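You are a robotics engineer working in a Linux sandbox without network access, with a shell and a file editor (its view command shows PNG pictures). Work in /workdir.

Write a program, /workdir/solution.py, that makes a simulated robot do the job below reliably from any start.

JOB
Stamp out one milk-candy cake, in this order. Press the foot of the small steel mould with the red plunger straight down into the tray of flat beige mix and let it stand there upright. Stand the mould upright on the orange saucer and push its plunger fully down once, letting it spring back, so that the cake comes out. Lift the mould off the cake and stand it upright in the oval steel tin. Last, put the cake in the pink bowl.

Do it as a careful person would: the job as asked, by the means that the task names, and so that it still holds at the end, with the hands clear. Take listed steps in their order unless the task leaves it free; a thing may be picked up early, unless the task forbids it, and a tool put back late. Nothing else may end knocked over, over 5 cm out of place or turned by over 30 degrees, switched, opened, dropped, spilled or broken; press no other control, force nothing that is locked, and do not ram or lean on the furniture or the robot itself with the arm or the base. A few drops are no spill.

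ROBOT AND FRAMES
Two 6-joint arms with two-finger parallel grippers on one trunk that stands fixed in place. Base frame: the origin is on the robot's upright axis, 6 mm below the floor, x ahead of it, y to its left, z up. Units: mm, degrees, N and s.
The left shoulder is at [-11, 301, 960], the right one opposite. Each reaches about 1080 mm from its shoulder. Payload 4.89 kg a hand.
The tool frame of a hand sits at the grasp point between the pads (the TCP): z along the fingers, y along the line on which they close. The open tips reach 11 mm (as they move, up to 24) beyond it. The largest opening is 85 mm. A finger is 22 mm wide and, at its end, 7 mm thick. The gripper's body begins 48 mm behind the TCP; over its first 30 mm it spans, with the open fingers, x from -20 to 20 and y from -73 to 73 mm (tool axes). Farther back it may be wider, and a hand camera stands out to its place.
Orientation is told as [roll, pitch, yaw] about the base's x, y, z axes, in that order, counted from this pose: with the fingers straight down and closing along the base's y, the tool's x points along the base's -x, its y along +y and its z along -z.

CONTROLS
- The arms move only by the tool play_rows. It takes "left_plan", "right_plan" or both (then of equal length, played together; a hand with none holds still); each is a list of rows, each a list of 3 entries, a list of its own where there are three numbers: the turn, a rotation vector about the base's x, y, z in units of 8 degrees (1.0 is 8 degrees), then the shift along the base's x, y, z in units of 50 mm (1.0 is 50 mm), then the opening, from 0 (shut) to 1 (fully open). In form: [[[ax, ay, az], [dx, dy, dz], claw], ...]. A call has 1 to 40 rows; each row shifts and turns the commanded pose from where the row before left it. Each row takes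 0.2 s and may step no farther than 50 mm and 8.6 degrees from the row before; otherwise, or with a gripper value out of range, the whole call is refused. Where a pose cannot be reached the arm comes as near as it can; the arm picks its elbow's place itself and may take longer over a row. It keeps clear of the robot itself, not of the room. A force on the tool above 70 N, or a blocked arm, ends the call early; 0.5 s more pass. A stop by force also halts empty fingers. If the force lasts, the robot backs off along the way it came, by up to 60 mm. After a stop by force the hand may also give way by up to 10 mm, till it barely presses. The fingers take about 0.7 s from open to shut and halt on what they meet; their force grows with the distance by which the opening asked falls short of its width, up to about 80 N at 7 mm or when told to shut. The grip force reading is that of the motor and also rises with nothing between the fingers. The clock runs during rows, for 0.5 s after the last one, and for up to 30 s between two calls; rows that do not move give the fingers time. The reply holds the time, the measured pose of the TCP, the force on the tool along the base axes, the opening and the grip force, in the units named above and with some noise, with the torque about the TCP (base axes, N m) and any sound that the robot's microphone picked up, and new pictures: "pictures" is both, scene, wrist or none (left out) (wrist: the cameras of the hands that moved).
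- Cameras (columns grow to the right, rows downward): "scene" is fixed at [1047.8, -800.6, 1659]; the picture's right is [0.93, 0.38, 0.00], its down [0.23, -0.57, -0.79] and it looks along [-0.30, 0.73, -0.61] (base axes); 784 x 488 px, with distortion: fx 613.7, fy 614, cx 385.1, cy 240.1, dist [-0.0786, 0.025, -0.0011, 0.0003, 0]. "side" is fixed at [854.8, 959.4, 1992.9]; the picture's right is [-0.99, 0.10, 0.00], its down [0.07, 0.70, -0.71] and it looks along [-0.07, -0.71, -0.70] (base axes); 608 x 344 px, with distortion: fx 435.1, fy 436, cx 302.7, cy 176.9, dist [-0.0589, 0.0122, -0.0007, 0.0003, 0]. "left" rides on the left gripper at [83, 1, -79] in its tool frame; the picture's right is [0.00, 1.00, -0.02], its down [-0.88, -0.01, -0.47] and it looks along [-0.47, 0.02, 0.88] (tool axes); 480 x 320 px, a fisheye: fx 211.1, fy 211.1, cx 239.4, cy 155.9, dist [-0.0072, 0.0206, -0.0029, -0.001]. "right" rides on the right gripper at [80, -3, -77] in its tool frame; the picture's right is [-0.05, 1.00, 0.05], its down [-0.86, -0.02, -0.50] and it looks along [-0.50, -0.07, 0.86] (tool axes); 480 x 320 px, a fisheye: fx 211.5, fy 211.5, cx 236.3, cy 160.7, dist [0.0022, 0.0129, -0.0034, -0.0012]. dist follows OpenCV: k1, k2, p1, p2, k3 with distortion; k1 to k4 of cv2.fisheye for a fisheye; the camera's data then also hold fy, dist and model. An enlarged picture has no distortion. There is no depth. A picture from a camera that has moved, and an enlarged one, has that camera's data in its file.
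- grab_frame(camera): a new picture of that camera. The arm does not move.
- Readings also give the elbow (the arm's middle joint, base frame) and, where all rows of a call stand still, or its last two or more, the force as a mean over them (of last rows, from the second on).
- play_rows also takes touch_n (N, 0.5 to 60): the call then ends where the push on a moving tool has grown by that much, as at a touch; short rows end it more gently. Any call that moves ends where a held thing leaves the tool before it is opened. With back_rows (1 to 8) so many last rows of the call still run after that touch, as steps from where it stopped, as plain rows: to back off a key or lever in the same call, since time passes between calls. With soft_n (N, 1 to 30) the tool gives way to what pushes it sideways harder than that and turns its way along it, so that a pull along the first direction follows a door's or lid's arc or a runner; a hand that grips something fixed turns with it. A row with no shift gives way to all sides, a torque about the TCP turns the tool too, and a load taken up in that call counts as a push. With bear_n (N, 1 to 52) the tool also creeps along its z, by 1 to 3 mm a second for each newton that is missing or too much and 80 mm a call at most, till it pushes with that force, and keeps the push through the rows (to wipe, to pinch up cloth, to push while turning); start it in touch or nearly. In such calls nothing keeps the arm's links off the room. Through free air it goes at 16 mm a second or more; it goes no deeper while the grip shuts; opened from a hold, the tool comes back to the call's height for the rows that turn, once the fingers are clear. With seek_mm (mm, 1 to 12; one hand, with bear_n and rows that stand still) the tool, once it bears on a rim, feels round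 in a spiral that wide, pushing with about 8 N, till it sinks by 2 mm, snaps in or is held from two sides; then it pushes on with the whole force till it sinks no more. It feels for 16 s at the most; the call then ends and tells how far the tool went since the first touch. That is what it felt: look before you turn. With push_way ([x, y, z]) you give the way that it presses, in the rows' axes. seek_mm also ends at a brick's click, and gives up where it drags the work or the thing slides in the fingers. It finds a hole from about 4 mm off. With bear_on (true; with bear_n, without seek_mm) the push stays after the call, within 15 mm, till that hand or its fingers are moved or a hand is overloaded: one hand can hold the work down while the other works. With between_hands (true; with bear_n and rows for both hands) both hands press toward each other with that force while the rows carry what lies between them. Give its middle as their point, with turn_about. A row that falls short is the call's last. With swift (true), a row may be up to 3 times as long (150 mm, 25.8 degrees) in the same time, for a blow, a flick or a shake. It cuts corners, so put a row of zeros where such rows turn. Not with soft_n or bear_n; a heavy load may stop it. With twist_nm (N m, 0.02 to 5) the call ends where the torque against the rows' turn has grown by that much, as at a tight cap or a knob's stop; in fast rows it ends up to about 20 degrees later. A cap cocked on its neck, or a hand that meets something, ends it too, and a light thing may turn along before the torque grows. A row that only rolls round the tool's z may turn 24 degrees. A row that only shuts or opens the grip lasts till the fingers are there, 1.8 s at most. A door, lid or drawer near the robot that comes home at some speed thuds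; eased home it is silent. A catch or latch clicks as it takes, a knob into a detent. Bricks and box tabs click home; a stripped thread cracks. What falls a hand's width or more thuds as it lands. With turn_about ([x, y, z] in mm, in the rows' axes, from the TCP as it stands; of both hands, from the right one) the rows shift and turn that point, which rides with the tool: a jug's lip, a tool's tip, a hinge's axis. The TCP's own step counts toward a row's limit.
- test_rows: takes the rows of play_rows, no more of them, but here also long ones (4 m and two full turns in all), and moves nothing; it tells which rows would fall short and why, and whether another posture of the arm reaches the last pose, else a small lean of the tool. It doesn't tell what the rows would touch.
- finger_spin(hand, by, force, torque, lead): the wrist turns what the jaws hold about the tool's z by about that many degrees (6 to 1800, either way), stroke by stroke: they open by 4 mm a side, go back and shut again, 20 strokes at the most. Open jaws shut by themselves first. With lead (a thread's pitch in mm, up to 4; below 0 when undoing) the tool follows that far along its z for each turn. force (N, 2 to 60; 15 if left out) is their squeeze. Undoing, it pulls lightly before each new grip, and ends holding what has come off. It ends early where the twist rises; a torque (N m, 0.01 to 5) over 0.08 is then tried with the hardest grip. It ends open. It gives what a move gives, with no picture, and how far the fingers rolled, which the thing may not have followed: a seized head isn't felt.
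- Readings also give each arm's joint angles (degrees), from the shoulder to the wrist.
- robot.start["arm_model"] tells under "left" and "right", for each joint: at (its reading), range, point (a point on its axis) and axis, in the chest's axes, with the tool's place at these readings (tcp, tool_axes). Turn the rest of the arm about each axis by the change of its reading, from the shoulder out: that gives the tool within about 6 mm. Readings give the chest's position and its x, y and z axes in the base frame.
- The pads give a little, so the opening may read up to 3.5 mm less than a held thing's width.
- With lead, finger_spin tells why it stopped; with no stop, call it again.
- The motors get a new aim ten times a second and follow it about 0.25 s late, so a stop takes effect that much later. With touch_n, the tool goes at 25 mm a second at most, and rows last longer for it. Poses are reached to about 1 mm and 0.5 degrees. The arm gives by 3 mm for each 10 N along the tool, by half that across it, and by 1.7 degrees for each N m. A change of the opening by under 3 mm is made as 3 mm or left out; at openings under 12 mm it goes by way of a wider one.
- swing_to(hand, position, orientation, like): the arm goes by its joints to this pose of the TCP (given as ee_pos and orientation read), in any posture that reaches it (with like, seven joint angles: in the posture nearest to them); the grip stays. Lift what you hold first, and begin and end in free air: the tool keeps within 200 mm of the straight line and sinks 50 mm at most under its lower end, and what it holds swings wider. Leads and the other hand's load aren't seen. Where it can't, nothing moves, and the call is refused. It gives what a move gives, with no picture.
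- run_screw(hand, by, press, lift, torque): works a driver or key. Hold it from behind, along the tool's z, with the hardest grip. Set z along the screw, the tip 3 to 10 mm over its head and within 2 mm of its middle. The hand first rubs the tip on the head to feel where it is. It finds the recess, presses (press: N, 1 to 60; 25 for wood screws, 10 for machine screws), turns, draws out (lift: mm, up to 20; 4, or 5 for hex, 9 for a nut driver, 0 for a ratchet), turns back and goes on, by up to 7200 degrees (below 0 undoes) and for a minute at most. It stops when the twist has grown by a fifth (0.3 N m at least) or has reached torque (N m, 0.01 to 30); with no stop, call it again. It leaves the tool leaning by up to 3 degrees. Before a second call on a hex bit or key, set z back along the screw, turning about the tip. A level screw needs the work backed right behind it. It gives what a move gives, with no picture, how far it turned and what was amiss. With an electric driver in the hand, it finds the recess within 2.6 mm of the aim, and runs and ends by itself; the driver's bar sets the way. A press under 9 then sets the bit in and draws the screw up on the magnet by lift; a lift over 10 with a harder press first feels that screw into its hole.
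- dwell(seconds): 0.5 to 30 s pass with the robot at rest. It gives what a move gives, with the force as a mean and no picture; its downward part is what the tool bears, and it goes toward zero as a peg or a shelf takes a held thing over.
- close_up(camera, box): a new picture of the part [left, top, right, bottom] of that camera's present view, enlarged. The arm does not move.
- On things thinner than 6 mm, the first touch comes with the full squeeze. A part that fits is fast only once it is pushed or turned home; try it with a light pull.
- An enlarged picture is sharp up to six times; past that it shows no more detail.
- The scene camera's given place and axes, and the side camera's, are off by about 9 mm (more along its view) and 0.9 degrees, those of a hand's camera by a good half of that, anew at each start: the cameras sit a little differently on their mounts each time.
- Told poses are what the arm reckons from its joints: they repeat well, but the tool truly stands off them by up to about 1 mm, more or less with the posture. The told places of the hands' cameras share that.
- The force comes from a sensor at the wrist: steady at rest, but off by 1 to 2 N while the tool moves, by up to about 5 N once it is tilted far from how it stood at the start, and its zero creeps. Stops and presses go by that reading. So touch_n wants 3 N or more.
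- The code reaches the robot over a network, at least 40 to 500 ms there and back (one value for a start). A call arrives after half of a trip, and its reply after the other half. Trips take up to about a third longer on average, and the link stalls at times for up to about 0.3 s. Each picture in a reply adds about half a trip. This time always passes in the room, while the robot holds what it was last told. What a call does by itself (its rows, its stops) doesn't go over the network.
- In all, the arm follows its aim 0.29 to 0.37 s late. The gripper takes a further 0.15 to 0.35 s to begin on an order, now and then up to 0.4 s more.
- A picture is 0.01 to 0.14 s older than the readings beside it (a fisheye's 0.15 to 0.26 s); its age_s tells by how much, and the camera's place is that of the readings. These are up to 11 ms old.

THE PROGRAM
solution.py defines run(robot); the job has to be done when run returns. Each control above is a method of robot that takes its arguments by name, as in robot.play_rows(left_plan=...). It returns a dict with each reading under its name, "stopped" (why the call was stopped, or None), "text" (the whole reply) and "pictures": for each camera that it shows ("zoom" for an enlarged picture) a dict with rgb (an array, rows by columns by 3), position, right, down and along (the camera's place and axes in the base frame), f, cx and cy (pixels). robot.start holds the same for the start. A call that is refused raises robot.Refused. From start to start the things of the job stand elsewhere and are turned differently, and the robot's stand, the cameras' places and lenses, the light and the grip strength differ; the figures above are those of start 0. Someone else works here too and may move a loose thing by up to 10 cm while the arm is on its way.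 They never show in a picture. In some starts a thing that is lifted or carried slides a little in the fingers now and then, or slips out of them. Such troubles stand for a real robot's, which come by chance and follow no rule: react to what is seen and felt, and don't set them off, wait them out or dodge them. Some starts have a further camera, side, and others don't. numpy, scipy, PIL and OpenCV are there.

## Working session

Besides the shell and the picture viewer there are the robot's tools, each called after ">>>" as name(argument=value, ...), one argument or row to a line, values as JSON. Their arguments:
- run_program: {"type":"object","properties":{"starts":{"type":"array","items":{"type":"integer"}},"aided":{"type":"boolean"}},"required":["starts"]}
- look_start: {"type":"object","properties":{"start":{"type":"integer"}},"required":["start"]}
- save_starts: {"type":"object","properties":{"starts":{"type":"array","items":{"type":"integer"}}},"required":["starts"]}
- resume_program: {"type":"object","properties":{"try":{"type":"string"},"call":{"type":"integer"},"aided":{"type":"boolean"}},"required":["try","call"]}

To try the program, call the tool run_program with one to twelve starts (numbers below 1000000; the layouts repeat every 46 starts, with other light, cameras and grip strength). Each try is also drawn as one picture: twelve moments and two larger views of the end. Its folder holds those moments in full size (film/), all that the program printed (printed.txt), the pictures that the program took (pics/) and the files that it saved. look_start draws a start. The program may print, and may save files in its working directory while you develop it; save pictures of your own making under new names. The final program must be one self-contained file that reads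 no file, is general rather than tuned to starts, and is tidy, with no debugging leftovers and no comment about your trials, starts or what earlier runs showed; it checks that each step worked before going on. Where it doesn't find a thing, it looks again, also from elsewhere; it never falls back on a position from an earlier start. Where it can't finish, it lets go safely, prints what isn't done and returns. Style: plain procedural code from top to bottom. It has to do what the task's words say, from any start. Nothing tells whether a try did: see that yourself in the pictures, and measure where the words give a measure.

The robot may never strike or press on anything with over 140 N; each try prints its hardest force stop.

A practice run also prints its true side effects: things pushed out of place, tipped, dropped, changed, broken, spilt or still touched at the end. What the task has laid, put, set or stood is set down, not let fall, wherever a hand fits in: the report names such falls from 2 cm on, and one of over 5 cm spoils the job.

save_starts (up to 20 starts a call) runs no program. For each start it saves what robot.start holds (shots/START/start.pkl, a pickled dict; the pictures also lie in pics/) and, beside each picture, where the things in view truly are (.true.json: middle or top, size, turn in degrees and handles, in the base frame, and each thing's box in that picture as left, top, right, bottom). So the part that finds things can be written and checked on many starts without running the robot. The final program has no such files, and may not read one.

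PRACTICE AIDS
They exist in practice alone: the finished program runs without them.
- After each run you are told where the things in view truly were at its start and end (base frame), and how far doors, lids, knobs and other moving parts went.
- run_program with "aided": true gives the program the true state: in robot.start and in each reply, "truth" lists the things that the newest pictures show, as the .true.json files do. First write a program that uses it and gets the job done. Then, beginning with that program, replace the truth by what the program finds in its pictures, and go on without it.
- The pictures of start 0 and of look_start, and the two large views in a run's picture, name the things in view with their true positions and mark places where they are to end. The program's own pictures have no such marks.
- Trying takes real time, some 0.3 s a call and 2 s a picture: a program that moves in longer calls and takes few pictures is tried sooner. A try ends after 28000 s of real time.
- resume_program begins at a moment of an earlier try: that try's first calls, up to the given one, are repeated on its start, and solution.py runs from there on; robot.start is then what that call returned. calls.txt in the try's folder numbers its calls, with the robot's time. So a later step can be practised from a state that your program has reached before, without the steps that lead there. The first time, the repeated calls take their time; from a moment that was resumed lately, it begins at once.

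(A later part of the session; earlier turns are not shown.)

View /tmp/m.png

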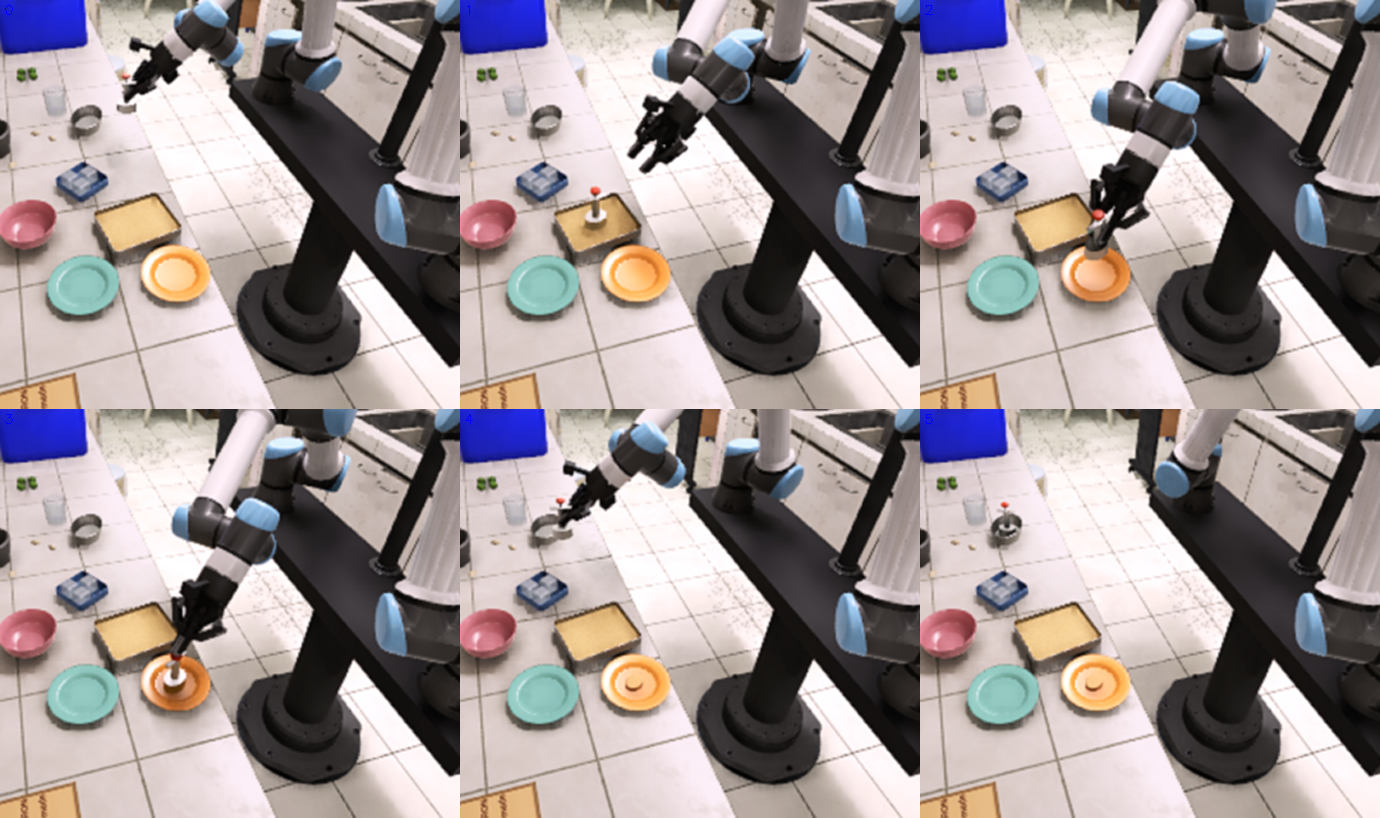

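```bash
cd /workdir && ls && cat build.sh && wc -l src/*.py && cat src/a_head.py src/c_arm.py
```

```text
build.sh
dev
pics
runs
shots
solution.py
src
start0
tab.py
tab2.py
#!/bin/sh
# ./build.sh [dev]
cd /workdir; cat src/*.py > solution.py; [ "$1" = dev ] && cat dev/wrap.py >> solution.py; python3 -m py_compile solution.py; rm -rf __pycache__; wc -l solution.py
   63 src/a_head.py
  311 src/b_see.py
  149 src/c_arm.py
  203 src/d_plan.py
  226 src/e_find.py
  340 src/f_job.py
 1292 total
"""Stamp out one milk-candy cake with the polvoron mould and put it in the pink bowl.

Units are mm, degrees and N, in the base frame. Sizes of things are nominal and are multiplied by
the scale of the workplace, which is measured on the mould's knob.
"""
from itertools import product, repeat
from types import SimpleNamespace

import cv2
import numpy as np
from scipy.ndimage import gaussian_filter1d
from scipy.spatial.transform import Rotation

HANDS = ('left', 'right')
OTHER_HAND = {'left': 'right', 'right': 'left'}
SIDE = {'left': -1.0, 'right': 1.0}
UP = np.array([0.0, 0.0, 1.0])
TRIES = 8
EDGE_WAYS = 18
LEAST_MATCH, LEAST_CAKE_MATCH = 0.42, 0.62

# The arms. "Swing" is the tool's heading off the plane of its arm; the last joint can't pass a swing of 0.
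UPPER_ARM, FOREARM, WRIST_ASIDE, WRIST_LINK, HAND_LENGTH = 425.0, 392.0, 134.0, 100.0, 242.0
LONGEST_SPAN = 813.0
SWINGS = [*range(14, 135, 6), *range(346, 225, -6)]
CAMERA_MOUNT = np.array([82.0, 0.0, -78.0])
CLEAR_SIGHT = np.array([-0.375, 0.0, 0.927])
FULL_OPENING, LOOK_OPENING, STEM_OPENING = 85.0, 70.0, 48.0
STEM_CROSSING = 15.0
SURVEY_Z, TRAVEL_HEIGHT, OVER_BOWL_HEIGHT = 1280.0, 170.0, 105.0

# The things. Axes are half axes.
COUNTER_HEIGHT = 927.0
WHOLE_COUNTER = np.array([700.0, 0.0, 0.0]), 1200
FOOT_AXES, FOOT_HEIGHT = (28.0, 21.5), 29.5
STEM_WIDTH = 19.0
BAR_AXES, BAR_HEIGHT = (29.5, 5.2), 89.0
KNOB_RADIUS, KNOB_HEIGHT, MOULD_HEIGHT = 12.37, 109.5, 114.0
PLUNGER_TRAVEL = 12.7
CAKE_AXES, CAKE_HEIGHT = (22.2, 17.1), 13.5
TIN_BOTTOM_AXES = (60.0, 38.0)
BOWL_PROFILE = (0, 30, 42, 50, 57, 61, 66, 70, 71), (6, 6, 10, 16, 26, 36, 59, 59, 0)
# The rim's axes and height, the floor's height, and the sizes that the vessel comes in.
VESSELS = {
    'bowl': SimpleNamespace(axes=(68.5, 68.5), rim=59.0, floor=6.0, sizes=(0.98, 1.0, 1.02)),
    'saucer': SimpleNamespace(axes=(75.0, 75.0), rim=18.0, floor=5.5, sizes=np.arange(0.9, 1.11, 0.02)),
    'tray': SimpleNamespace(axes=(88.5, 73.0), rim=32.0, floor=18.5, sizes=(1.0,)),
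    'tin': SimpleNamespace(axes=(71.0, 46.5), rim=38.0, floor=4.0, sizes=(0.98, 1.02)),
}
SHAPES = dict(VESSELS, cake=SimpleNamespace(axes=CAKE_AXES, rim=CAKE_HEIGHT, floor=0.0, sizes=(0.94, 0.97, 1.0, 1.03, 1.06)))

# What the program knows about the robot and the counter as it goes.
world = SimpleNamespace()


class Stuck(Exception):
    """The job cannot be finished."""


class Mishap(Exception):
    """A step went wrong and can be tried again."""




# ---------------------------------------------------------------- arms

def pose(hand, tcp, heading, tilt):
    """The pose in which the tool leans forward along heading by tilt, with its camera on top."""
    forward, cosine, sine = level(heading), *level(tilt)[:2]
    axes = np.array([cosine * forward + sine * UP, level(heading - 90), sine * forward - cosine * UP]).T
    return SimpleNamespace(hand=hand, tcp=np.asarray(tcp, float), heading=heading, tilt=tilt, axes=axes)


def moved(start, offset):
    return pose(start.hand, start.tcp + offset, start.heading, start.tilt)


def lifted(start, height):
    """The pose straight above or below, at this height over the counter."""
    return moved(start, UP * (world.counter + height - start.tcp[2]))


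def drawn_back(start, distance):
    return moved(start, -distance * start.axes[:, 2])


def arm_plane(hand, point, aside):
    """The heading of the arm's plane when a point of its hand lies so far to the left of that plane."""
    base = world.base[hand]
    return bearing(base, point) - np.degrees(np.arcsin(np.clip(aside / apart(point, base), -1, 1)))


def swung(hand, tcp, swing, tilt):
    """The pose with this swing."""
    aside = SIDE[hand] * WRIST_ASIDE + HAND_LENGTH * level(tilt)[1] * level(swing)[1]
    return pose(hand, tcp, arm_plane(hand, tcp, aside) + swing, tilt)


def hand_pose(hand):
    """The hand's measured pose."""
    turn = Rotation.from_euler('xyz', world.reading[hand + '_orientation'], degrees=True)
    axes = turn.as_matrix() @ np.diag([-1.0, 1.0, -1.0])
    heading = np.degrees(np.arctan2(axes[0, 1], -axes[1, 1]))
    tilt = np.degrees(np.arctan2(axes[:, 2] @ level(heading), -axes[2, 2]))
    return SimpleNamespace(hand=hand, tcp=np.array(world.reading[hand + '_ee_pos']), heading=heading, tilt=tilt, axes=axes)


def posture(goal):
    """How the arm stands at a pose."""
    base, side, fingers = world.base[goal.hand], SIDE[goal.hand], goal.axes[:, 2]
    wrist = goal.tcp - HAND_LENGTH * fingers
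    plane = arm_plane(goal.hand, wrist, side * WRIST_ASIDE)
    forward, aside = level(plane), side * WRIST_ASIDE * level(plane + 90)
    forearm_end = wrist - WRIST_LINK * unit((fingers @ forward) * UP - fingers[2] * forward) - aside
    ahead, rise = (forearm_end - base) @ forward, forearm_end[2] - base[2]
    span = np.hypot(ahead, rise)
    lift = np.arctan2(rise, ahead) + np.arccos(np.clip((span ** 2 + UPPER_ARM ** 2 - FOREARM ** 2) / (2 * span * UPPER_ARM), -1, 1))
    elbow = base + UPPER_ARM * (np.cos(lift) * forward + np.sin(lift) * UP)
    return SimpleNamespace(swing=(goal.heading - plane) % 360, forward=forward, ahead=ahead, span=span,
                           joints=np.array([elbow + aside, elbow, forearm_end, forearm_end + aside, wrist]))


def within_reach(goal):
    """The pose, drawn toward the arm's base as far as the arm needs."""
    for _ in range(3):
        arm = posture(goal)
        if arm.span > LONGEST_SPAN:
            goal = moved(goal, arm.forward * (LONGEST_SPAN - arm.span) * arm.span / arm.ahead)
    return goal


def play(hand, steps, **limits):
    """Play steps of (turn, shift) at the hand's present opening. Returns whether the hand was stopped."""
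    rows = [[list(np.divide(turn, 8.0)), list(np.divide(shift, 50.0)), world.opening[hand] / FULL_OPENING]
            for turn, shift in steps]
    for first in range(0, len(rows), 40):
        world.reading = world.robot.play_rows(**{hand + '_plan': rows[first:first + 40]}, **limits)
        if world.reading['stopped']:
            return True
    return False


def standing_still(count):
    return [(np.zeros(3), np.zeros(3))] * count


def grip(hand, opening):
    """Bring the fingers to an opening. Returns the width and the force that they then read."""
    world.opening[hand] = opening
    for _ in range(3):
        if not play(hand, standing_still(4)):
            break
    return world.reading[hand + '_gripper_width'], world.reading[hand + '_gripper_force']


def steps_between(start, goal, stride):
    """Steps along the straight line between two poses, kept within the arm's reach."""
    ends = [np.r_[end.tcp, posture(end).swing, end.tilt] for end in (start, goal)]
    count = int(max(np.linalg.norm(goal.tcp - start.tcp) / stride, np.linalg.norm((ends[1] - ends[0])[3:]) / 7)) + 1
    for _ in range(TRIES):
        way = [within_reach(swung(goal.hand, point[:3], *point[3:])) for point in np.linspace(*ends, count + 1)[1:-1]]
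        steps = [(Rotation.from_matrix(after.axes @ before.axes.T).as_rotvec(degrees=True), after.tcp - before.tcp)
                 for before, after in zip([start, *way], [*way, goal])]
        if (np.linalg.norm(steps, axis=2) < (8.4, 49.0)).all():
            return steps
        count += 1 + count // 4
    raise Mishap('the arm has no smooth way to its goal')


def glide(goal, stride=40.0, **limits):
    """Move straight to a pose, and make sure that the hand is there."""
    goal = within_reach(goal)
    for _ in range(2):
        if play(goal.hand, steps_between(hand_pose(goal.hand), goal, stride) + standing_still(2), **limits):
            raise Mishap(world.reading['stopped'])
        miss = np.linalg.norm(hand_pose(goal.hand).tcp - goal.tcp)
        if miss < 1.2:
            break
    if miss > 6:
        raise Mishap(f'the {goal.hand} hand fell {miss:.0f} mm short')


def feel_down(hand, depth, force):
    """Sink slowly by depth at most, until the push has grown by force. Returns whether it did."""
    count = int(depth / 1.2) + 1
    return play(hand, [(np.zeros(3), -UP * depth / count)] * count, touch_n=force)


def press(hand):
    """From a light touch, press down for a moment with the 10 N or so that the arm's give makes of 5 mm."""
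    play(hand, [(np.zeros(3), -2.5 * UP)] * 2 + standing_still(5) + [(np.zeros(3), 2.5 * UP)] * 2)


def parking_place(hand):
    return np.array([330.0, -SIDE[hand] * 600.0, SURVEY_Z])


def park(hand):
    """Take the hand high up beside its own shoulder, out of the other's way."""
    glide(swung(hand, parking_place(hand), 180.0, 0.0))
    world.parked.add(hand)


def travel(goal):
    """Move through free air to a pose above the things on the counter."""
    if OTHER_HAND[goal.hand] not in world.parked:
        park(OTHER_HAND[goal.hand])
    if abs(posture(goal).swing - posture(hand_pose(goal.hand)).swing) > 185:
        park(goal.hand)
    world.parked.discard(goal.hand)
    glide(goal, 30.0 if world.holder else 45.0)
```

```bash
cd /workdir && cat src/b_see.py src/d_plan.py
```

```text
# ---------------------------------------------------------------- pictures

def unit(vector):
    return np.asarray(vector, float) / np.linalg.norm(vector)


def level(heading):
    """The level unit vector with this heading."""
    return np.array([np.cos(np.radians(heading)), np.sin(np.radians(heading)), 0.0])


def wrap(angle, period=360.0):
    return (angle + period / 2) % period - period / 2


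def apart(a, b):
    """Distance between two places, seen from above."""
    return np.hypot(a[..., 0] - b[..., 0], a[..., 1] - b[..., 1])


def bearing(origin, place):
    return np.degrees(np.arctan2(place[1] - origin[1], place[0] - origin[0]))


def in_working_range(places):
    return np.minimum(*(apart(places, world.base[hand]) for hand in HANDS)) < 1150


def above_counter(place, height):
    return np.array([place[0], place[1], world.counter + height])


def project(cam, points):
    """Pixels of points; those that the lens can't see fall far outside the picture."""
    offset = np.asarray(points, float) - cam['position']
    x, y, z = offset @ cam['right'], offset @ cam['down'], offset @ cam['along']
    off_axis = np.hypot(x, y) + 1e-9
    angle = np.arctan2(off_axis, z)
    if cam.get('model') == 'fisheye':
        bent = angle * np.polyval([*cam['dist'][::-1], 1.0], angle ** 2) / off_axis
        u, v, limit = x * bent, y * bent, 1.08
    else:
        u, v, limit = x / np.maximum(z, 1.0), y / np.maximum(z, 1.0), 1.2
        if cam.get('model') == 'radial':
            k1, k2, p1, p2, k3 = cam['dist']
            r2 = u * u + v * v
            gain = 1 + k1 * r2 + k2 * r2 ** 2 + k3 * r2 ** 3
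            u, v, limit = (u * gain + 2 * p1 * u * v + p2 * (r2 + 2 * u * u),
                           v * gain + p1 * (r2 + 2 * v * v) + 2 * p2 * u * v, 0.95)
    pixels = np.stack([cam['cx'] + cam['f'] * u, cam['cy'] + cam.get('fy', cam['f']) * v], -1)
    return np.where((angle < limit)[..., None], pixels, -1e4)


def sample(cam, points):
    """The picture's colours at a grid of points, and which of the points are in view."""
    pixels = project(cam, points).astype(np.float32)
    rows, columns = cam['rgb'].shape[:2]
    seen = (pixels >= 0).all(-1) & (pixels[..., 0] <= columns - 1) & (pixels[..., 1] <= rows - 1)
    image = cv2.remap(cam['rgb'].astype(np.float32), pixels, None, cv2.INTER_LINEAR, borderMode=cv2.BORDER_REPLICATE)
    return image, seen


def top_view(cam, centre, half, pitch):
    """The picture laid out on the level plane through centre: colours, what is in view, and places."""
    steps = np.arange(-int(half / pitch), int(half / pitch) + 1) * pitch
    x, y = np.meshgrid(steps, steps)
    places = centre + np.stack([x, y, 0 * x], -1)
    return (*sample(cam, places), places)


def at_height(cam, point, z):
    """Where the camera's line of sight through point has the height z."""
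    line = point - cam['position']
    return cam['position'] + line * (z - cam['position'][2]) / line[2]


def balanced(cam, white=None):
    """The picture with its colours divided by that of the tiles, which fill most of any wide view."""
    rgb = cam['rgb'].astype(np.float32)
    if white is None:
        high, low = rgb.max(2), rgb.min(2)
        pale = (high > 60) & (low > 0.55 * high)
        unclipped = rgb[pale & (high < 250)]
        white = 180.0
        if len(unclipped) > 200:
            white = np.median(unclipped / unclipped.mean(1, keepdims=True), 0) * np.median(rgb[pale].mean(1))
    return dict(cam, rgb=rgb / white, white=white)


def colour_mask(image, name):
    """Where a balanced picture has the colour of the named thing."""
    hue, saturation, value = cv2.split(cv2.cvtColor(image, cv2.COLOR_RGB2HSV))
    hue = wrap(hue)
    if name == 'knob':
        mask = (hue > -20) & (hue < 12) & (saturation > 0.57) & (value > 0.15)
    elif name == 'reddish':
        mask = (hue > -30) & (hue < 14) & (saturation > 0.36) & (value > 0.15)
    elif name == 'bowl':
        mask = (hue > -40) & (hue < -2) & (saturation > 0.2) & (saturation < 0.56) & (value > 0.25)
    elif name == 'saucer':
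        mask = (hue > 16) & (hue < 48) & (saturation > 0.3) & (value > 0.25)
    elif name == 'tray':
        mask = (hue > 24) & (hue < 64) & (saturation > 0.2) & (saturation < 0.68) & (value > 0.35)
    elif name == 'cake':
        mask = (hue > 12) & (hue < 90) & (saturation > 0.08) & (saturation < 0.75) & (value > 0.3) | (image.min(2) > 0.85)
    elif name == 'tin':
        mask = (saturation < 0.25) & (value > 0.3)
    else:
        mask = (saturation > 0.3) & (value > 0.4)
    return mask.astype(np.float32)


def edge_layers(image, seen):
    """For each of EDGE_WAYS directions, how clearly an edge runs across it at each pixel, from 0 to 1."""
    tone = cv2.GaussianBlur(np.log(image + 0.15), (0, 0), 0.8)
    gx, gy = cv2.Sobel(tone, -1, 1, 0, scale=0.125), cv2.Sobel(tone, -1, 0, 1, scale=0.125)
    xx, yy, xy = (cv2.GaussianBlur(part.mean(2), (0, 0), 1.0) for part in (gx * gx, gy * gy, gx * gy))
    strength = np.hypot(xx - yy, 2 * xy) / (xx + yy + 0.02 ** 2) * cv2.erode(seen.astype(np.float32), np.ones((5, 5)))
    double_angle = np.arctan2(2 * xy, xx - yy)
    return [strength * np.maximum(np.cos(double_angle - 2 * np.pi * way / EDGE_WAYS), 0) ** 6 for way in range(EDGE_WAYS)]


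def outline(axes, yaw, square=False, count=96, facing=None):
    """Points on an oval or a rectangle about the origin, or on its half that faces a heading, and the normals' angles."""
    turn = (np.arange(count) + 0.5) * 2 * np.pi / count
    if facing is not None:
        turn = turn[np.abs(wrap(np.degrees(turn) + yaw - facing)) < 105]
    x, y = np.cos(turn), np.sin(turn)
    normal = np.arctan2(y / axes[1], x / axes[0])
    if square:
        normal = np.round(turn / (np.pi / 2)) * np.pi / 2
        x, y = np.array([x, y]) / np.maximum(np.abs(x), np.abs(y))
    points = np.outer(x * axes[0], level(yaw)) + np.outer(y * axes[1], level(yaw + 90))
    return points, normal + np.radians(yaw)


def mean_around(layers, offsets, reach):
    """For each pixel within reach of the middle, the mean of the layers, each read at its offset from that pixel."""
    width = 2 * reach + 1
    total = np.zeros((width, width), np.float32)
    for layer, offset in zip(layers, np.round(offsets[:, :2]).astype(int)):
        column, row = offset + len(layer) // 2 - reach
        total += layer[row:row + width, column:column + width]
    return total / len(offsets)


def edge_match(layers, points, normal, reach):
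    """How well the edges follow an outline, given in pixels, about each pixel within reach of the middle."""
    return mean_around([layers[way] for way in np.round(normal / np.pi * EDGE_WAYS).astype(int) % EDGE_WAYS], points, reach)


def match_shape(cam, name, near, within, pitch, sizes=None, facing=None):
    """The best match of a vessel's or the cake's outline and colour in a balanced picture; scores run from 0 to 1."""
    shape = SHAPES[name]
    floor = floor_under(near) if name == 'cake' else above_counter(near, shape.floor * world.scale)
    axes, reach = np.array(shape.axes) * world.scale / pitch, int(within / pitch)
    half = within + 1.8 * axes[0] * pitch
    image, seen, places = top_view(cam, floor + UP * (shape.rim - shape.floor) * world.scale, half, pitch)
    rim_edges = edge_layers(image, seen)
    bottom_edges = edge_layers(*top_view(cam, above_counter(near, 2.0), half, pitch)[:2]) if name == 'tin' else None
    colour, any_colour = (cv2.GaussianBlur(colour_mask(image, kind) * seen, (0, 0), axes[1] / 15) for kind in (name, 'any'))
    border = len(image) // 2 - reach
    places = places[border:-border, border:-border]
    allowed = (apart(places, near) <= within) & in_working_range(places)
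    for other in (VESSELS.keys() - {name} if name in VESSELS else {'mould'}) & world.things.keys():
        allowed &= apart(places, world.things[other].place) > (50 if name in VESSELS else 30)
    best = None
    for size, yaw in product(shape.sizes if sizes is None else sizes, range(0, 180, 180 if axes[0] == axes[1] else 4)):
        score = edge_match(rim_edges, *outline(axes * size, yaw, name == 'tray', facing=facing), reach)
        ring = outline(axes * size, yaw, name == 'tray', 12, facing)[0]
        inside = np.r_[0.75 * ring, 0.35 * ring[::2]]
        share = mean_around(repeat(colour), inside, reach)
        if name == 'tin':
            bottom = outline(np.array(TIN_BOTTOM_AXES) * world.scale * size / pitch, yaw)
            score = 0.6 * score + 0.4 * edge_match(bottom_edges, *bottom, reach)
            score *= np.clip(share / 0.6, 0, 1) * np.clip(1.1 - 2 * mean_around(repeat(any_colour), inside, reach), 0, 1)
        elif name == 'cake':
            score *= np.clip(share / 0.6, 0, 1)
        else:
            score *= np.clip((share - mean_around(repeat(colour), 1.17 * ring, reach)) / 0.25, 0, 1)
        score *= allowed
        peak = np.unravel_index(score.argmax(), score.shape)
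        if best is None or score[peak] > best.score:
            best = SimpleNamespace(place=np.r_[places[peak][:2], floor[2]], yaw=yaw, size=size, score=float(score[peak]))
    return best


def knob_candidates(cam, near, within, height):
    """Places of the red spots in a balanced picture that are as big as the knob, the most like it first."""
    pitch = 1.5
    image, seen, places = top_view(cam, above_counter(near, height), within, pitch)
    reddish = colour_mask(image, 'reddish') * seen
    radius = KNOB_RADIUS * world.scale / pitch
    spots = []
    for mask in (colour_mask(image, 'knob') * seen, reddish):
        mask = cv2.morphologyEx(mask.astype(np.uint8), cv2.MORPH_CLOSE, np.ones((3, 3)))
        for contour in cv2.findContours(mask, cv2.RETR_EXTERNAL, cv2.CHAIN_APPROX_NONE)[0]:
            narrow, wide = (np.sort(cv2.minAreaRect(contour)[1]) + 1) / (2 * radius)
            column, row = contour[:, 0].mean(0).round().astype(int)
            if narrow < 0.25 or not 0.6 < wide < 2.0 or not in_working_range(places[row, column]):
                continue
            area = cv2.contourArea(contour) + len(contour) / 2
            red_nearby = reddish[max(0, row - 20):row + 21, max(0, column - 20):column + 21].sum() / area - 1
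            fullness = area / (np.pi * narrow * wide * radius ** 2)
            unlike = abs(narrow - 1) + 0.5 * abs(wide - 1.15) + abs(fullness - 1) + min(abs(red_nearby) / 2, 0.8)
            spots.append((unlike, places[row, column]))
    distinct = []
    for unlike, place in sorted(spots, key=lambda spot: spot[0]):
        if unlike < 1.3 and all(apart(place, other) > 20 for other in distinct):
            distinct.append(place)
    return distinct


def edge_along(image, starts, directions, span):
    """How many pixels from each start, along its direction, the colour changes most steeply."""
    steps = np.arange(-span, span + 0.1, 0.25)
    pixels = (starts[:, None] + steps[:, None] * directions[:, None]).astype(np.float32)
    profiles = cv2.remap(cv2.GaussianBlur(image, (0, 0), 1.0), pixels, None, cv2.INTER_CUBIC)
    slope = np.linalg.norm(np.gradient(profiles, axis=1), axis=2)
    weight = np.maximum(slope - 0.7 * slope.max(1, keepdims=True), 1e-9)
    return weight @ steps / weight.sum(1)


def knob_outline(cam, guess):
    """The knob's middle and outline on the plane through guess that faces the camera, or None."""
    pitch, half = 0.25, 35.0
    sight = unit(guess - cam['position'])
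    across = unit(np.cross(cam['down'], sight))
    plane = np.array([across, np.cross(sight, across)])
    steps = np.arange(-half, half, pitch)
    image, seen = sample(cam, guess + np.stack(np.meshgrid(steps, steps), -1) @ plane)
    for colour in ('knob', 'reddish'):
        mask = cv2.morphologyEx((colour_mask(image, colour) * seen).astype(np.uint8), cv2.MORPH_OPEN, np.ones((3, 3)))
        contours = cv2.findContours(mask, cv2.RETR_EXTERNAL, cv2.CHAIN_APPROX_NONE)[0]
        for contour in sorted(contours, key=cv2.contourArea, reverse=True)[:3]:
            hull = cv2.convexHull(contour)
            filled = cv2.fillPoly(np.zeros_like(mask), [hull], 1)
            grown = cv2.dilate(filled, np.ones((9, 9))) > 0
            whole = seen[grown].all() and grown.sum() == grown[1:-1, 1:-1].sum()
            wide = max(cv2.minAreaRect(hull)[1]) * pitch / (2 * KNOB_RADIUS * world.scale)
            if whole and 0.5 < wide < 1.8 and cv2.contourArea(contour) > 0.85 * cv2.contourArea(hull):
                rim = cv2.findContours(filled, cv2.RETR_EXTERNAL, cv2.CHAIN_APPROX_NONE)[0][0][:, 0].astype(float)
                outward = rim - rim.mean(0)
                outward /= np.linalg.norm(outward, axis=1, keepdims=True)
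                rim += outward * edge_along(image, rim, outward, 4)[:, None]
                middle, sides, _ = cv2.fitEllipse(rim.astype(np.float32))
                return guess + (np.array(middle) * pitch - half) @ plane, np.sort(sides) * pitch / 2
    return None


def mould_yaw(cam, foot):
    """The heading of the cross bar of a mould that stands at foot, and how well it matches."""
    pitch, reach = 0.6, 3
    bar_edges, foot_edges = (edge_layers(*top_view(cam, foot + UP * height * world.scale, 40, pitch)[:2])
                             for height in (BAR_HEIGHT, FOOT_HEIGHT))
    arm = np.linspace(14, BAR_AXES[0] - 1, 12)
    sides = [(along, across, 90) for along in np.r_[-arm, arm] for across in (-BAR_AXES[1], BAR_AXES[1])]
    ends = [(along, across, 0) for along in (-BAR_AXES[0], BAR_AXES[0]) for across in np.linspace(-4, 4, 8)]
    along, across, normal = np.transpose(sides + ends)
    scores = []
    for yaw in range(180):
        bar = (np.outer(along, level(yaw)) + np.outer(across, level(yaw + 90))) * world.scale / pitch
        score = (0.6 * edge_match(bar_edges, bar, np.radians(yaw + normal), reach)
                 + 0.4 * edge_match(foot_edges, *outline(np.array(FOOT_AXES) * world.scale / pitch, yaw), reach))
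        scores.append(float(score.max()))
    return float(gaussian_filter1d(scores, 2.0, mode='wrap').argmax()), max(scores)


def finger_tip(opening):
    """How far the finger tips reach beyond the TCP at this opening."""
    return np.sqrt(57.5 ** 2 - (opening / 2 - 5.6) ** 2) - 33.0


def pad_outline(opening):
    """Points on the pads' outline as the hand's camera sees it, and the outward way at each, in tool axes."""
    tip, edges = finger_tip(opening), []
    for side in (-1, 1):
        face = side * opening / 2
        edges += [((-11.0, face, z), (0, -side, 0)) for z in np.linspace(tip - 35, tip - 6, 14)]
        edges += [((x, face, tip), (0, -side, 0)) for x in np.linspace(-6, 6, 10)]
        edges += [((9.6, face + side * y, tip - 1.0), (1, 0, 0)) for y in np.linspace(1, 6, 10)]
        edges += [((-11.0, face + side * y, tip - 37.5), (0, 0, -1)) for y in np.linspace(0.8, 2.5, 5)]
    return np.array(edges, float).transpose(1, 0, 2)


def camera_error(cam, tcp, axes, opening):
    """The error of a hand camera's told place in tool axes, from where it sees the pads; None if they aren't clear."""
    points, outward = pad_outline(opening) @ axes.T
    tone = dict(cam, rgb=cv2.GaussianBlur(np.minimum(cam['rgb'].mean(2), 0.8), (0, 0), 1.2))
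    error = np.zeros(3)
    for span, count, width in ((13.0, 53, 0.8), (0.6, 13, 0.3)):
        steps, depths = np.linspace(-span, span, count), np.linspace(-1, 1, 13) * max(span, 2.0)
        tries = error + np.stack(np.meshgrid(steps, steps, depths), -1) @ [cam['right'], cam['down'], cam['along']]
        shifted = tcp + points - tries[..., None, :]
        outer, inner = (sample(tone, (shifted + step * outward).reshape(count * count, -1, 3))[0] for step in (width, -width))
        contrast = (outer - inner).reshape(-1, len(points))
        best = contrast.sum(1).argmax()
        error = tries.reshape(-1, 3)[best]
    return error @ axes if np.median(contrast[best]) > 0.15 else None


def clutter(cam, spot):
    """Under 1 where a balanced picture shows bare tiles around a spot on the counter; more the less it does."""
    image, seen, places = top_view(cam, spot, 75, 2.5)
    near = apart(places, spot) < 65
    if not seen[near].all() or (image[near].max(1) < 0.2).any():
        return 2.0
    tone = cv2.morphologyEx(cv2.GaussianBlur(np.log(image + 0.15), (0, 0), 0.7), cv2.MORPH_CLOSE, np.ones((5, 5)))
    detail = np.abs(tone - cv2.GaussianBlur(tone, (0, 0), 3.0)).max(2)
    return float(np.percentile(detail[near], 97) / 0.03 + 20 * colour_mask(image, 'any')[near].mean())


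# ---------------------------------------------------------------- planning

def gripper_points(opening):
    """Points on the edges of the gripper's underside, in tool axes."""
    tip, face = finger_tip(opening), opening / 2
    lines = [[(-10, face, tip), (-10, face + 7, tip), (-11, face + 13, tip - 20), (-13.5, face + 14, tip - 38),
              (-13.5, face + 30, tip - 47), (-13.5, 69, -72), (-20, 38, -83), (-30, 24, -101)],
             [(10, face, tip), (10, face + 7, tip), (11, face + 13, tip - 20)],
             [(-19.5, face + 12, tip - 40), (-19.5, 18, -77)],
             [(-20, 0, -48), (-38, 0, -90), (-58, 20, -95), (-58, 20, -125), (-42, 0, -140), (-42, 0, -HAND_LENGTH)]]
    half = np.concatenate([np.linspace(a, b, 12) for line in lines for a, b in zip(line, line[1:])])
    return np.r_[half, half * (1, -1, 1)]


def extent(name):
    """The radius and the height of the upright cylinder that holds a thing."""
    if name == 'mould':
        return BAR_AXES[0] * world.scale, world.things[name].place[2] - world.counter + MOULD_HEIGHT * world.scale
    return VESSELS[name].axes[0] * world.scale, VESSELS[name].rim * world.scale


def effort(goal, working_on=()):
    """How awkward a pose is: infinite where the arm can't take it or would touch another known thing."""
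    arm = posture(goal)
    if arm.span > LONGEST_SPAN + 0.1 or arm.ahead < 200 or not 11 < abs(wrap(arm.swing)) < 150:
        return np.inf
    links = np.concatenate([np.linspace(a, b, 12) for a, b in zip(arm.joints, arm.joints[1:])])
    fingers = goal.tcp + world.gripper @ goal.axes.T
    room = links[:, 2].min() - world.counter - 60
    for name in world.things.keys() - {'cake', world.held, *working_on}:
        radius, height = extent(name)
        for points, thickness in ((links, 55), (fingers, 0)):
            beside, above = apart(points, world.things[name].place) - radius, points[:, 2] - world.counter - height
            room = min(room, np.hypot(np.maximum(beside, 0), np.maximum(above, 0)).min() - thickness)
    other = OTHER_HAND[goal.hand]
    other_arm = np.linspace(world.base[other], parking_place(other), 4)
    arms_apart = apart(np.r_[links, [goal.tcp]], other_arm[:, None]).min()
    if room < 3 or arms_apart < 300:
        return np.inf
    wrist_outward = np.hypot(*arm.joints[-1, :2]) - np.hypot(*goal.tcp[:2]) + HAND_LENGTH * level(goal.tilt)[1]
    excesses = (arm.span - 770) / 40, (380 - arm.ahead) / 80, (25 - room) / 10, (420 - arms_apart) / 60
    return wrist_outward / 80 + np.maximum(excesses, 0).sum()


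def detour(goal):
    """How far the robot has to go from where it is to take up a pose."""
    return abs(posture(goal).swing - posture(hand_pose(goal.hand)).swing) / 400 + 0.3 * (goal.hand in world.parked)


def cheapest(options):
    """The choice of least cost among (cost, choice), or None if none is possible."""
    cost, choice = min(options, key=lambda option: option[0], default=(np.inf, None))
    return choice if np.isfinite(cost) else None


def station(like, place, z):
    """The pose at height z, swung like the given one, from which the camera sees place past the fingers.

    A held mould hides much more, so the hand then stops well short of the place, on the side that it comes from.
    """
    camera, sight = like.axes @ CAMERA_MOUNT, like.axes @ CLEAR_SIGHT
    if world.held == 'mould':
        aside = wrap(bearing(hand_pose(like.hand).tcp, place) - like.heading)
        sight = 0.67 * level(like.heading + np.clip(aside, -65, 65)) - UP
    return swung(like.hand, place - camera - sight * (place[2] - camera[2] - z) / sight[2], posture(like).swing, like.tilt)


def viewpoint(place, z, unlike=None):
    """A good pose at height z for looking at place, turned away from the pose unlike. A load stays level."""
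    hands, tilts = ([world.holder], [hand_pose(world.holder).tilt]) if world.holder else (HANDS, (45.0, 25.0))
    options = []
    for hand, swing, tilt in product(hands, SWINGS[::2], tilts):
        wanted = station(swung(hand, place, swing, tilt), place, z)
        view = within_reach(wanted)
        alike = unlike is not None and abs(wrap(view.heading - unlike.heading)) < 35
        options.append((effort(view) + apart(view.tcp, wanted.tcp) / 50 + detour(view) + 5 * alike, view))
    return cheapest(options)


def stem_pose(like, foot):
    """The pose, turned like the given one, in which the fingers hold the stem of a mould that stands at foot."""
    crossing = foot + UP * (FOOT_HEIGHT * world.scale + 17.5)
    return drawn_back(pose(like.hand, crossing, like.heading, like.tilt), STEM_CROSSING)


def stem_effort(goal, vessel):
    """The effort of holding the stem at a pose and of lifting the foot from there over the vessel's rim."""
    lift = 12 + (VESSELS[vessel].rim - VESSELS[vessel].floor if vessel else 25) * world.scale
    ways = goal, moved(goal, UP * lift), within_reach(drawn_back(goal, 150))
    return max(effort(way, ('mould', vessel)) for way in ways)


def settings(hand, tilt, swing, foot, vessel):
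    """The ways, as (cost, pose), to stand the mould at foot when it is held with this tilt and swing."""
    goals = [(stem_pose(swung(hand, foot, other, tilt), foot), other) for other in SWINGS]
    return [(stem_effort(goal, vessel) + abs(other - swing) / 150, goal) for goal, other in goals
            if (other < 180) == (swing < 180)]


def plan_mould_grasp(vessel):
    """The best grasp of the mould for taking it to a vessel; the bar must lie along or across the fingers."""
    mould, options = world.things['mould'], []
    for hand, tilt, quarter, slack in product(HANDS, (45.0, 50.0), range(4), (0, -7, 7)):
        grasp = stem_pose(pose(hand, mould.place, mould.yaw + 90 * quarter + slack, tilt), mould.place)
        cost = stem_effort(grasp, vessel_under(mould.place)) + abs(slack) / 7 + (tilt - 45) / 4 + detour(grasp)
        if np.isfinite(cost):
            onward = settings(hand, tilt, posture(grasp).swing, world.things[vessel].place, vessel)
            options.append((cost + min(30, *(option[0] for option in onward)), grasp))
    return cheapest(options)


def plan_push():
    """The best pose in which the lower edge of the shut fingers' tips rests on the middle of the knob."""
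    top, options = world.things['mould'].place + UP * MOULD_HEIGHT * world.scale, []
    for hand, swing, tilt in product(HANDS, SWINGS, (45.0, 55.0)):
        push = swung(hand, top, swing, tilt)
        push = moved(push, -push.axes @ (-10.1, 0.0, finger_tip(0.0) - 0.9))
        ways = moved(push, UP * 12), within_reach(moved(drawn_back(push, 70), -UP * 20))
        options.append((max(effort(way, ('mould',)) for way in ways) + 3 * detour(push) + (tilt - 45) / 5, push))
    return cheapest(options)


def rise_over_bowl(points, margin):
    """How far points, given from the counter under the bowl's middle, must rise to clear the bowl by margin."""
    radii, heights = np.array(BOWL_PROFILE) * world.scale
    distance = np.hypot(points[:, 0], points[:, 1])
    wall = np.max([np.interp(distance + shift, radii, heights) for shift in (-margin, 0, margin)], 0)
    return (wall + margin - points[:, 2]).max()


def releases(hand, grasp_tilt, width):
    """The ways, as (cost, pose), to let go of the cake as low in the bowl as the hand gets without touching it."""
    bowl, options = above_counter(world.things['bowl'].place, 0.0), []
    middle = cake_in_hand(grasp_tilt, width)
    edge = outline(np.full(2, np.mean(CAKE_AXES) * world.scale), 0, count=24)[0] - UP * CAKE_HEIGHT * world.scale / 2
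    edge = edge @ pose(hand, bowl, 0.0, grasp_tilt).axes
    fingers = gripper_points(width + 8) - middle
    for tilt, beyond in product(np.arange(20.0, 56.0, 2.5), range(-32, 13, 4)):
        if abs(tilt - grasp_tilt) > 30:
            continue
        axes, ahead = pose(hand, bowl, 0.0, tilt).axes, beyond * level(0)
        height = max(rise_over_bowl(ahead + fingers @ axes.T, 3.0), rise_over_bowl(ahead + edge @ axes.T, 1.5))
        fall = height - (VESSELS['bowl'].floor + CAKE_HEIGHT / 2) * world.scale
        for swing in (14, 20, 28, 40, 55, 305, 320, 332, 340, 346) if fall < 44 else ():
            goal = swung(hand, bowl, swing, tilt)
            goal = moved(goal, UP * height + beyond * level(goal.heading) - goal.axes @ middle)
            entry = moved(goal, UP * (VESSELS['bowl'].rim * world.scale + 25 - height) - (36 + beyond) * level(goal.heading))
            cost = max(effort(goal, ('bowl',)), effort(entry, ('bowl',))) + fall / 4 + max(0, fall - 17) / 2
            options.append((cost + abs(beyond) / 20 + (abs(tilt - grasp_tilt) / 15) ** 2, goal))
    return [option for option in options if np.isfinite(option[0])]


def same_side(a, b):
    """Whether the hand gets from one pose to the other without turning all the way round."""
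    return (posture(a).swing < 180) == (posture(b).swing < 180)


def plan_release(hand, grasp_tilt, width):
    """The best pose for letting go of the held cake in the bowl; None if the other hand would get much lower."""
    now = hand_pose(hand)
    own = [(cost, goal) for cost, goal in releases(hand, grasp_tilt, width) if same_side(goal, now)]
    return cheapest(own + [(max(cost + 4, 8), None) for cost, _ in releases(OTHER_HAND[hand], 35.0, width)])


def cake_in_hand(tilt, width):
    """The middle of the held cake in tool axes: the pads' lowest corners reach almost down to its underside."""
    corner = np.array([-8.0, 0.0, finger_tip(width) - 3.0])
    to_middle = np.array([np.interp(tilt, (25, 45), (5.0, 0.0)), 0.0, CAKE_HEIGHT * world.scale / 2 - 3.0 - 1.5])
    return corner + to_middle @ pose(None, UP, 0.0, tilt).axes


def cake_width(heading):
    """The cake's width between fingers that come with this heading."""
    cosine, sine = level(heading - world.things['cake'].yaw)[:2]
    return 2 * world.scale * world.things['cake'].size * np.hypot(CAKE_AXES[0] * sine, CAKE_AXES[1] * cosine)


def cake_pose(like, place, width):
    """The pose, turned like the given one, in which the fingers hold a cake that lies at place."""
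    middle = place + UP * CAKE_HEIGHT * world.scale / 2
    return pose(like.hand, middle - like.axes @ cake_in_hand(like.tilt, width), like.heading, like.tilt)


def plan_cake_grasp():
    """The best grasp of the cake for taking it to the bowl, across its narrow side if that can be."""
    cake, options = world.things['cake'], []
    narrow, under = cake_width(cake.yaw), (vessel_under(cake.place),)
    for hand, tilt in product(HANDS, (25.0, 35.0, 42.5, 50.0, 55.0)):
        grasps = []
        for swing in SWINGS:
            grasp = swung(hand, cake.place, swing, tilt)
            width = cake_width(grasp.heading)
            grasp = cake_pose(grasp, cake.place, width)
            ways = grasp, moved(grasp, UP * 20), within_reach(station(grasp, cake.place, world.counter + TRAVEL_HEIGHT))
            grasps.append((max(effort(way, under) for way in ways) + (width - narrow) / 5 + tilt / 30, grasp))
        if cheapest(grasps):
            onward = sorted(releases(hand, tilt, narrow + 4), key=lambda option: option[0])
            for cost, grasp in grasps:
                cost += next((more for more, goal in onward if same_side(goal, grasp)), 50)
                options.append((cost + detour(grasp), grasp))
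    return cheapest(options)
```

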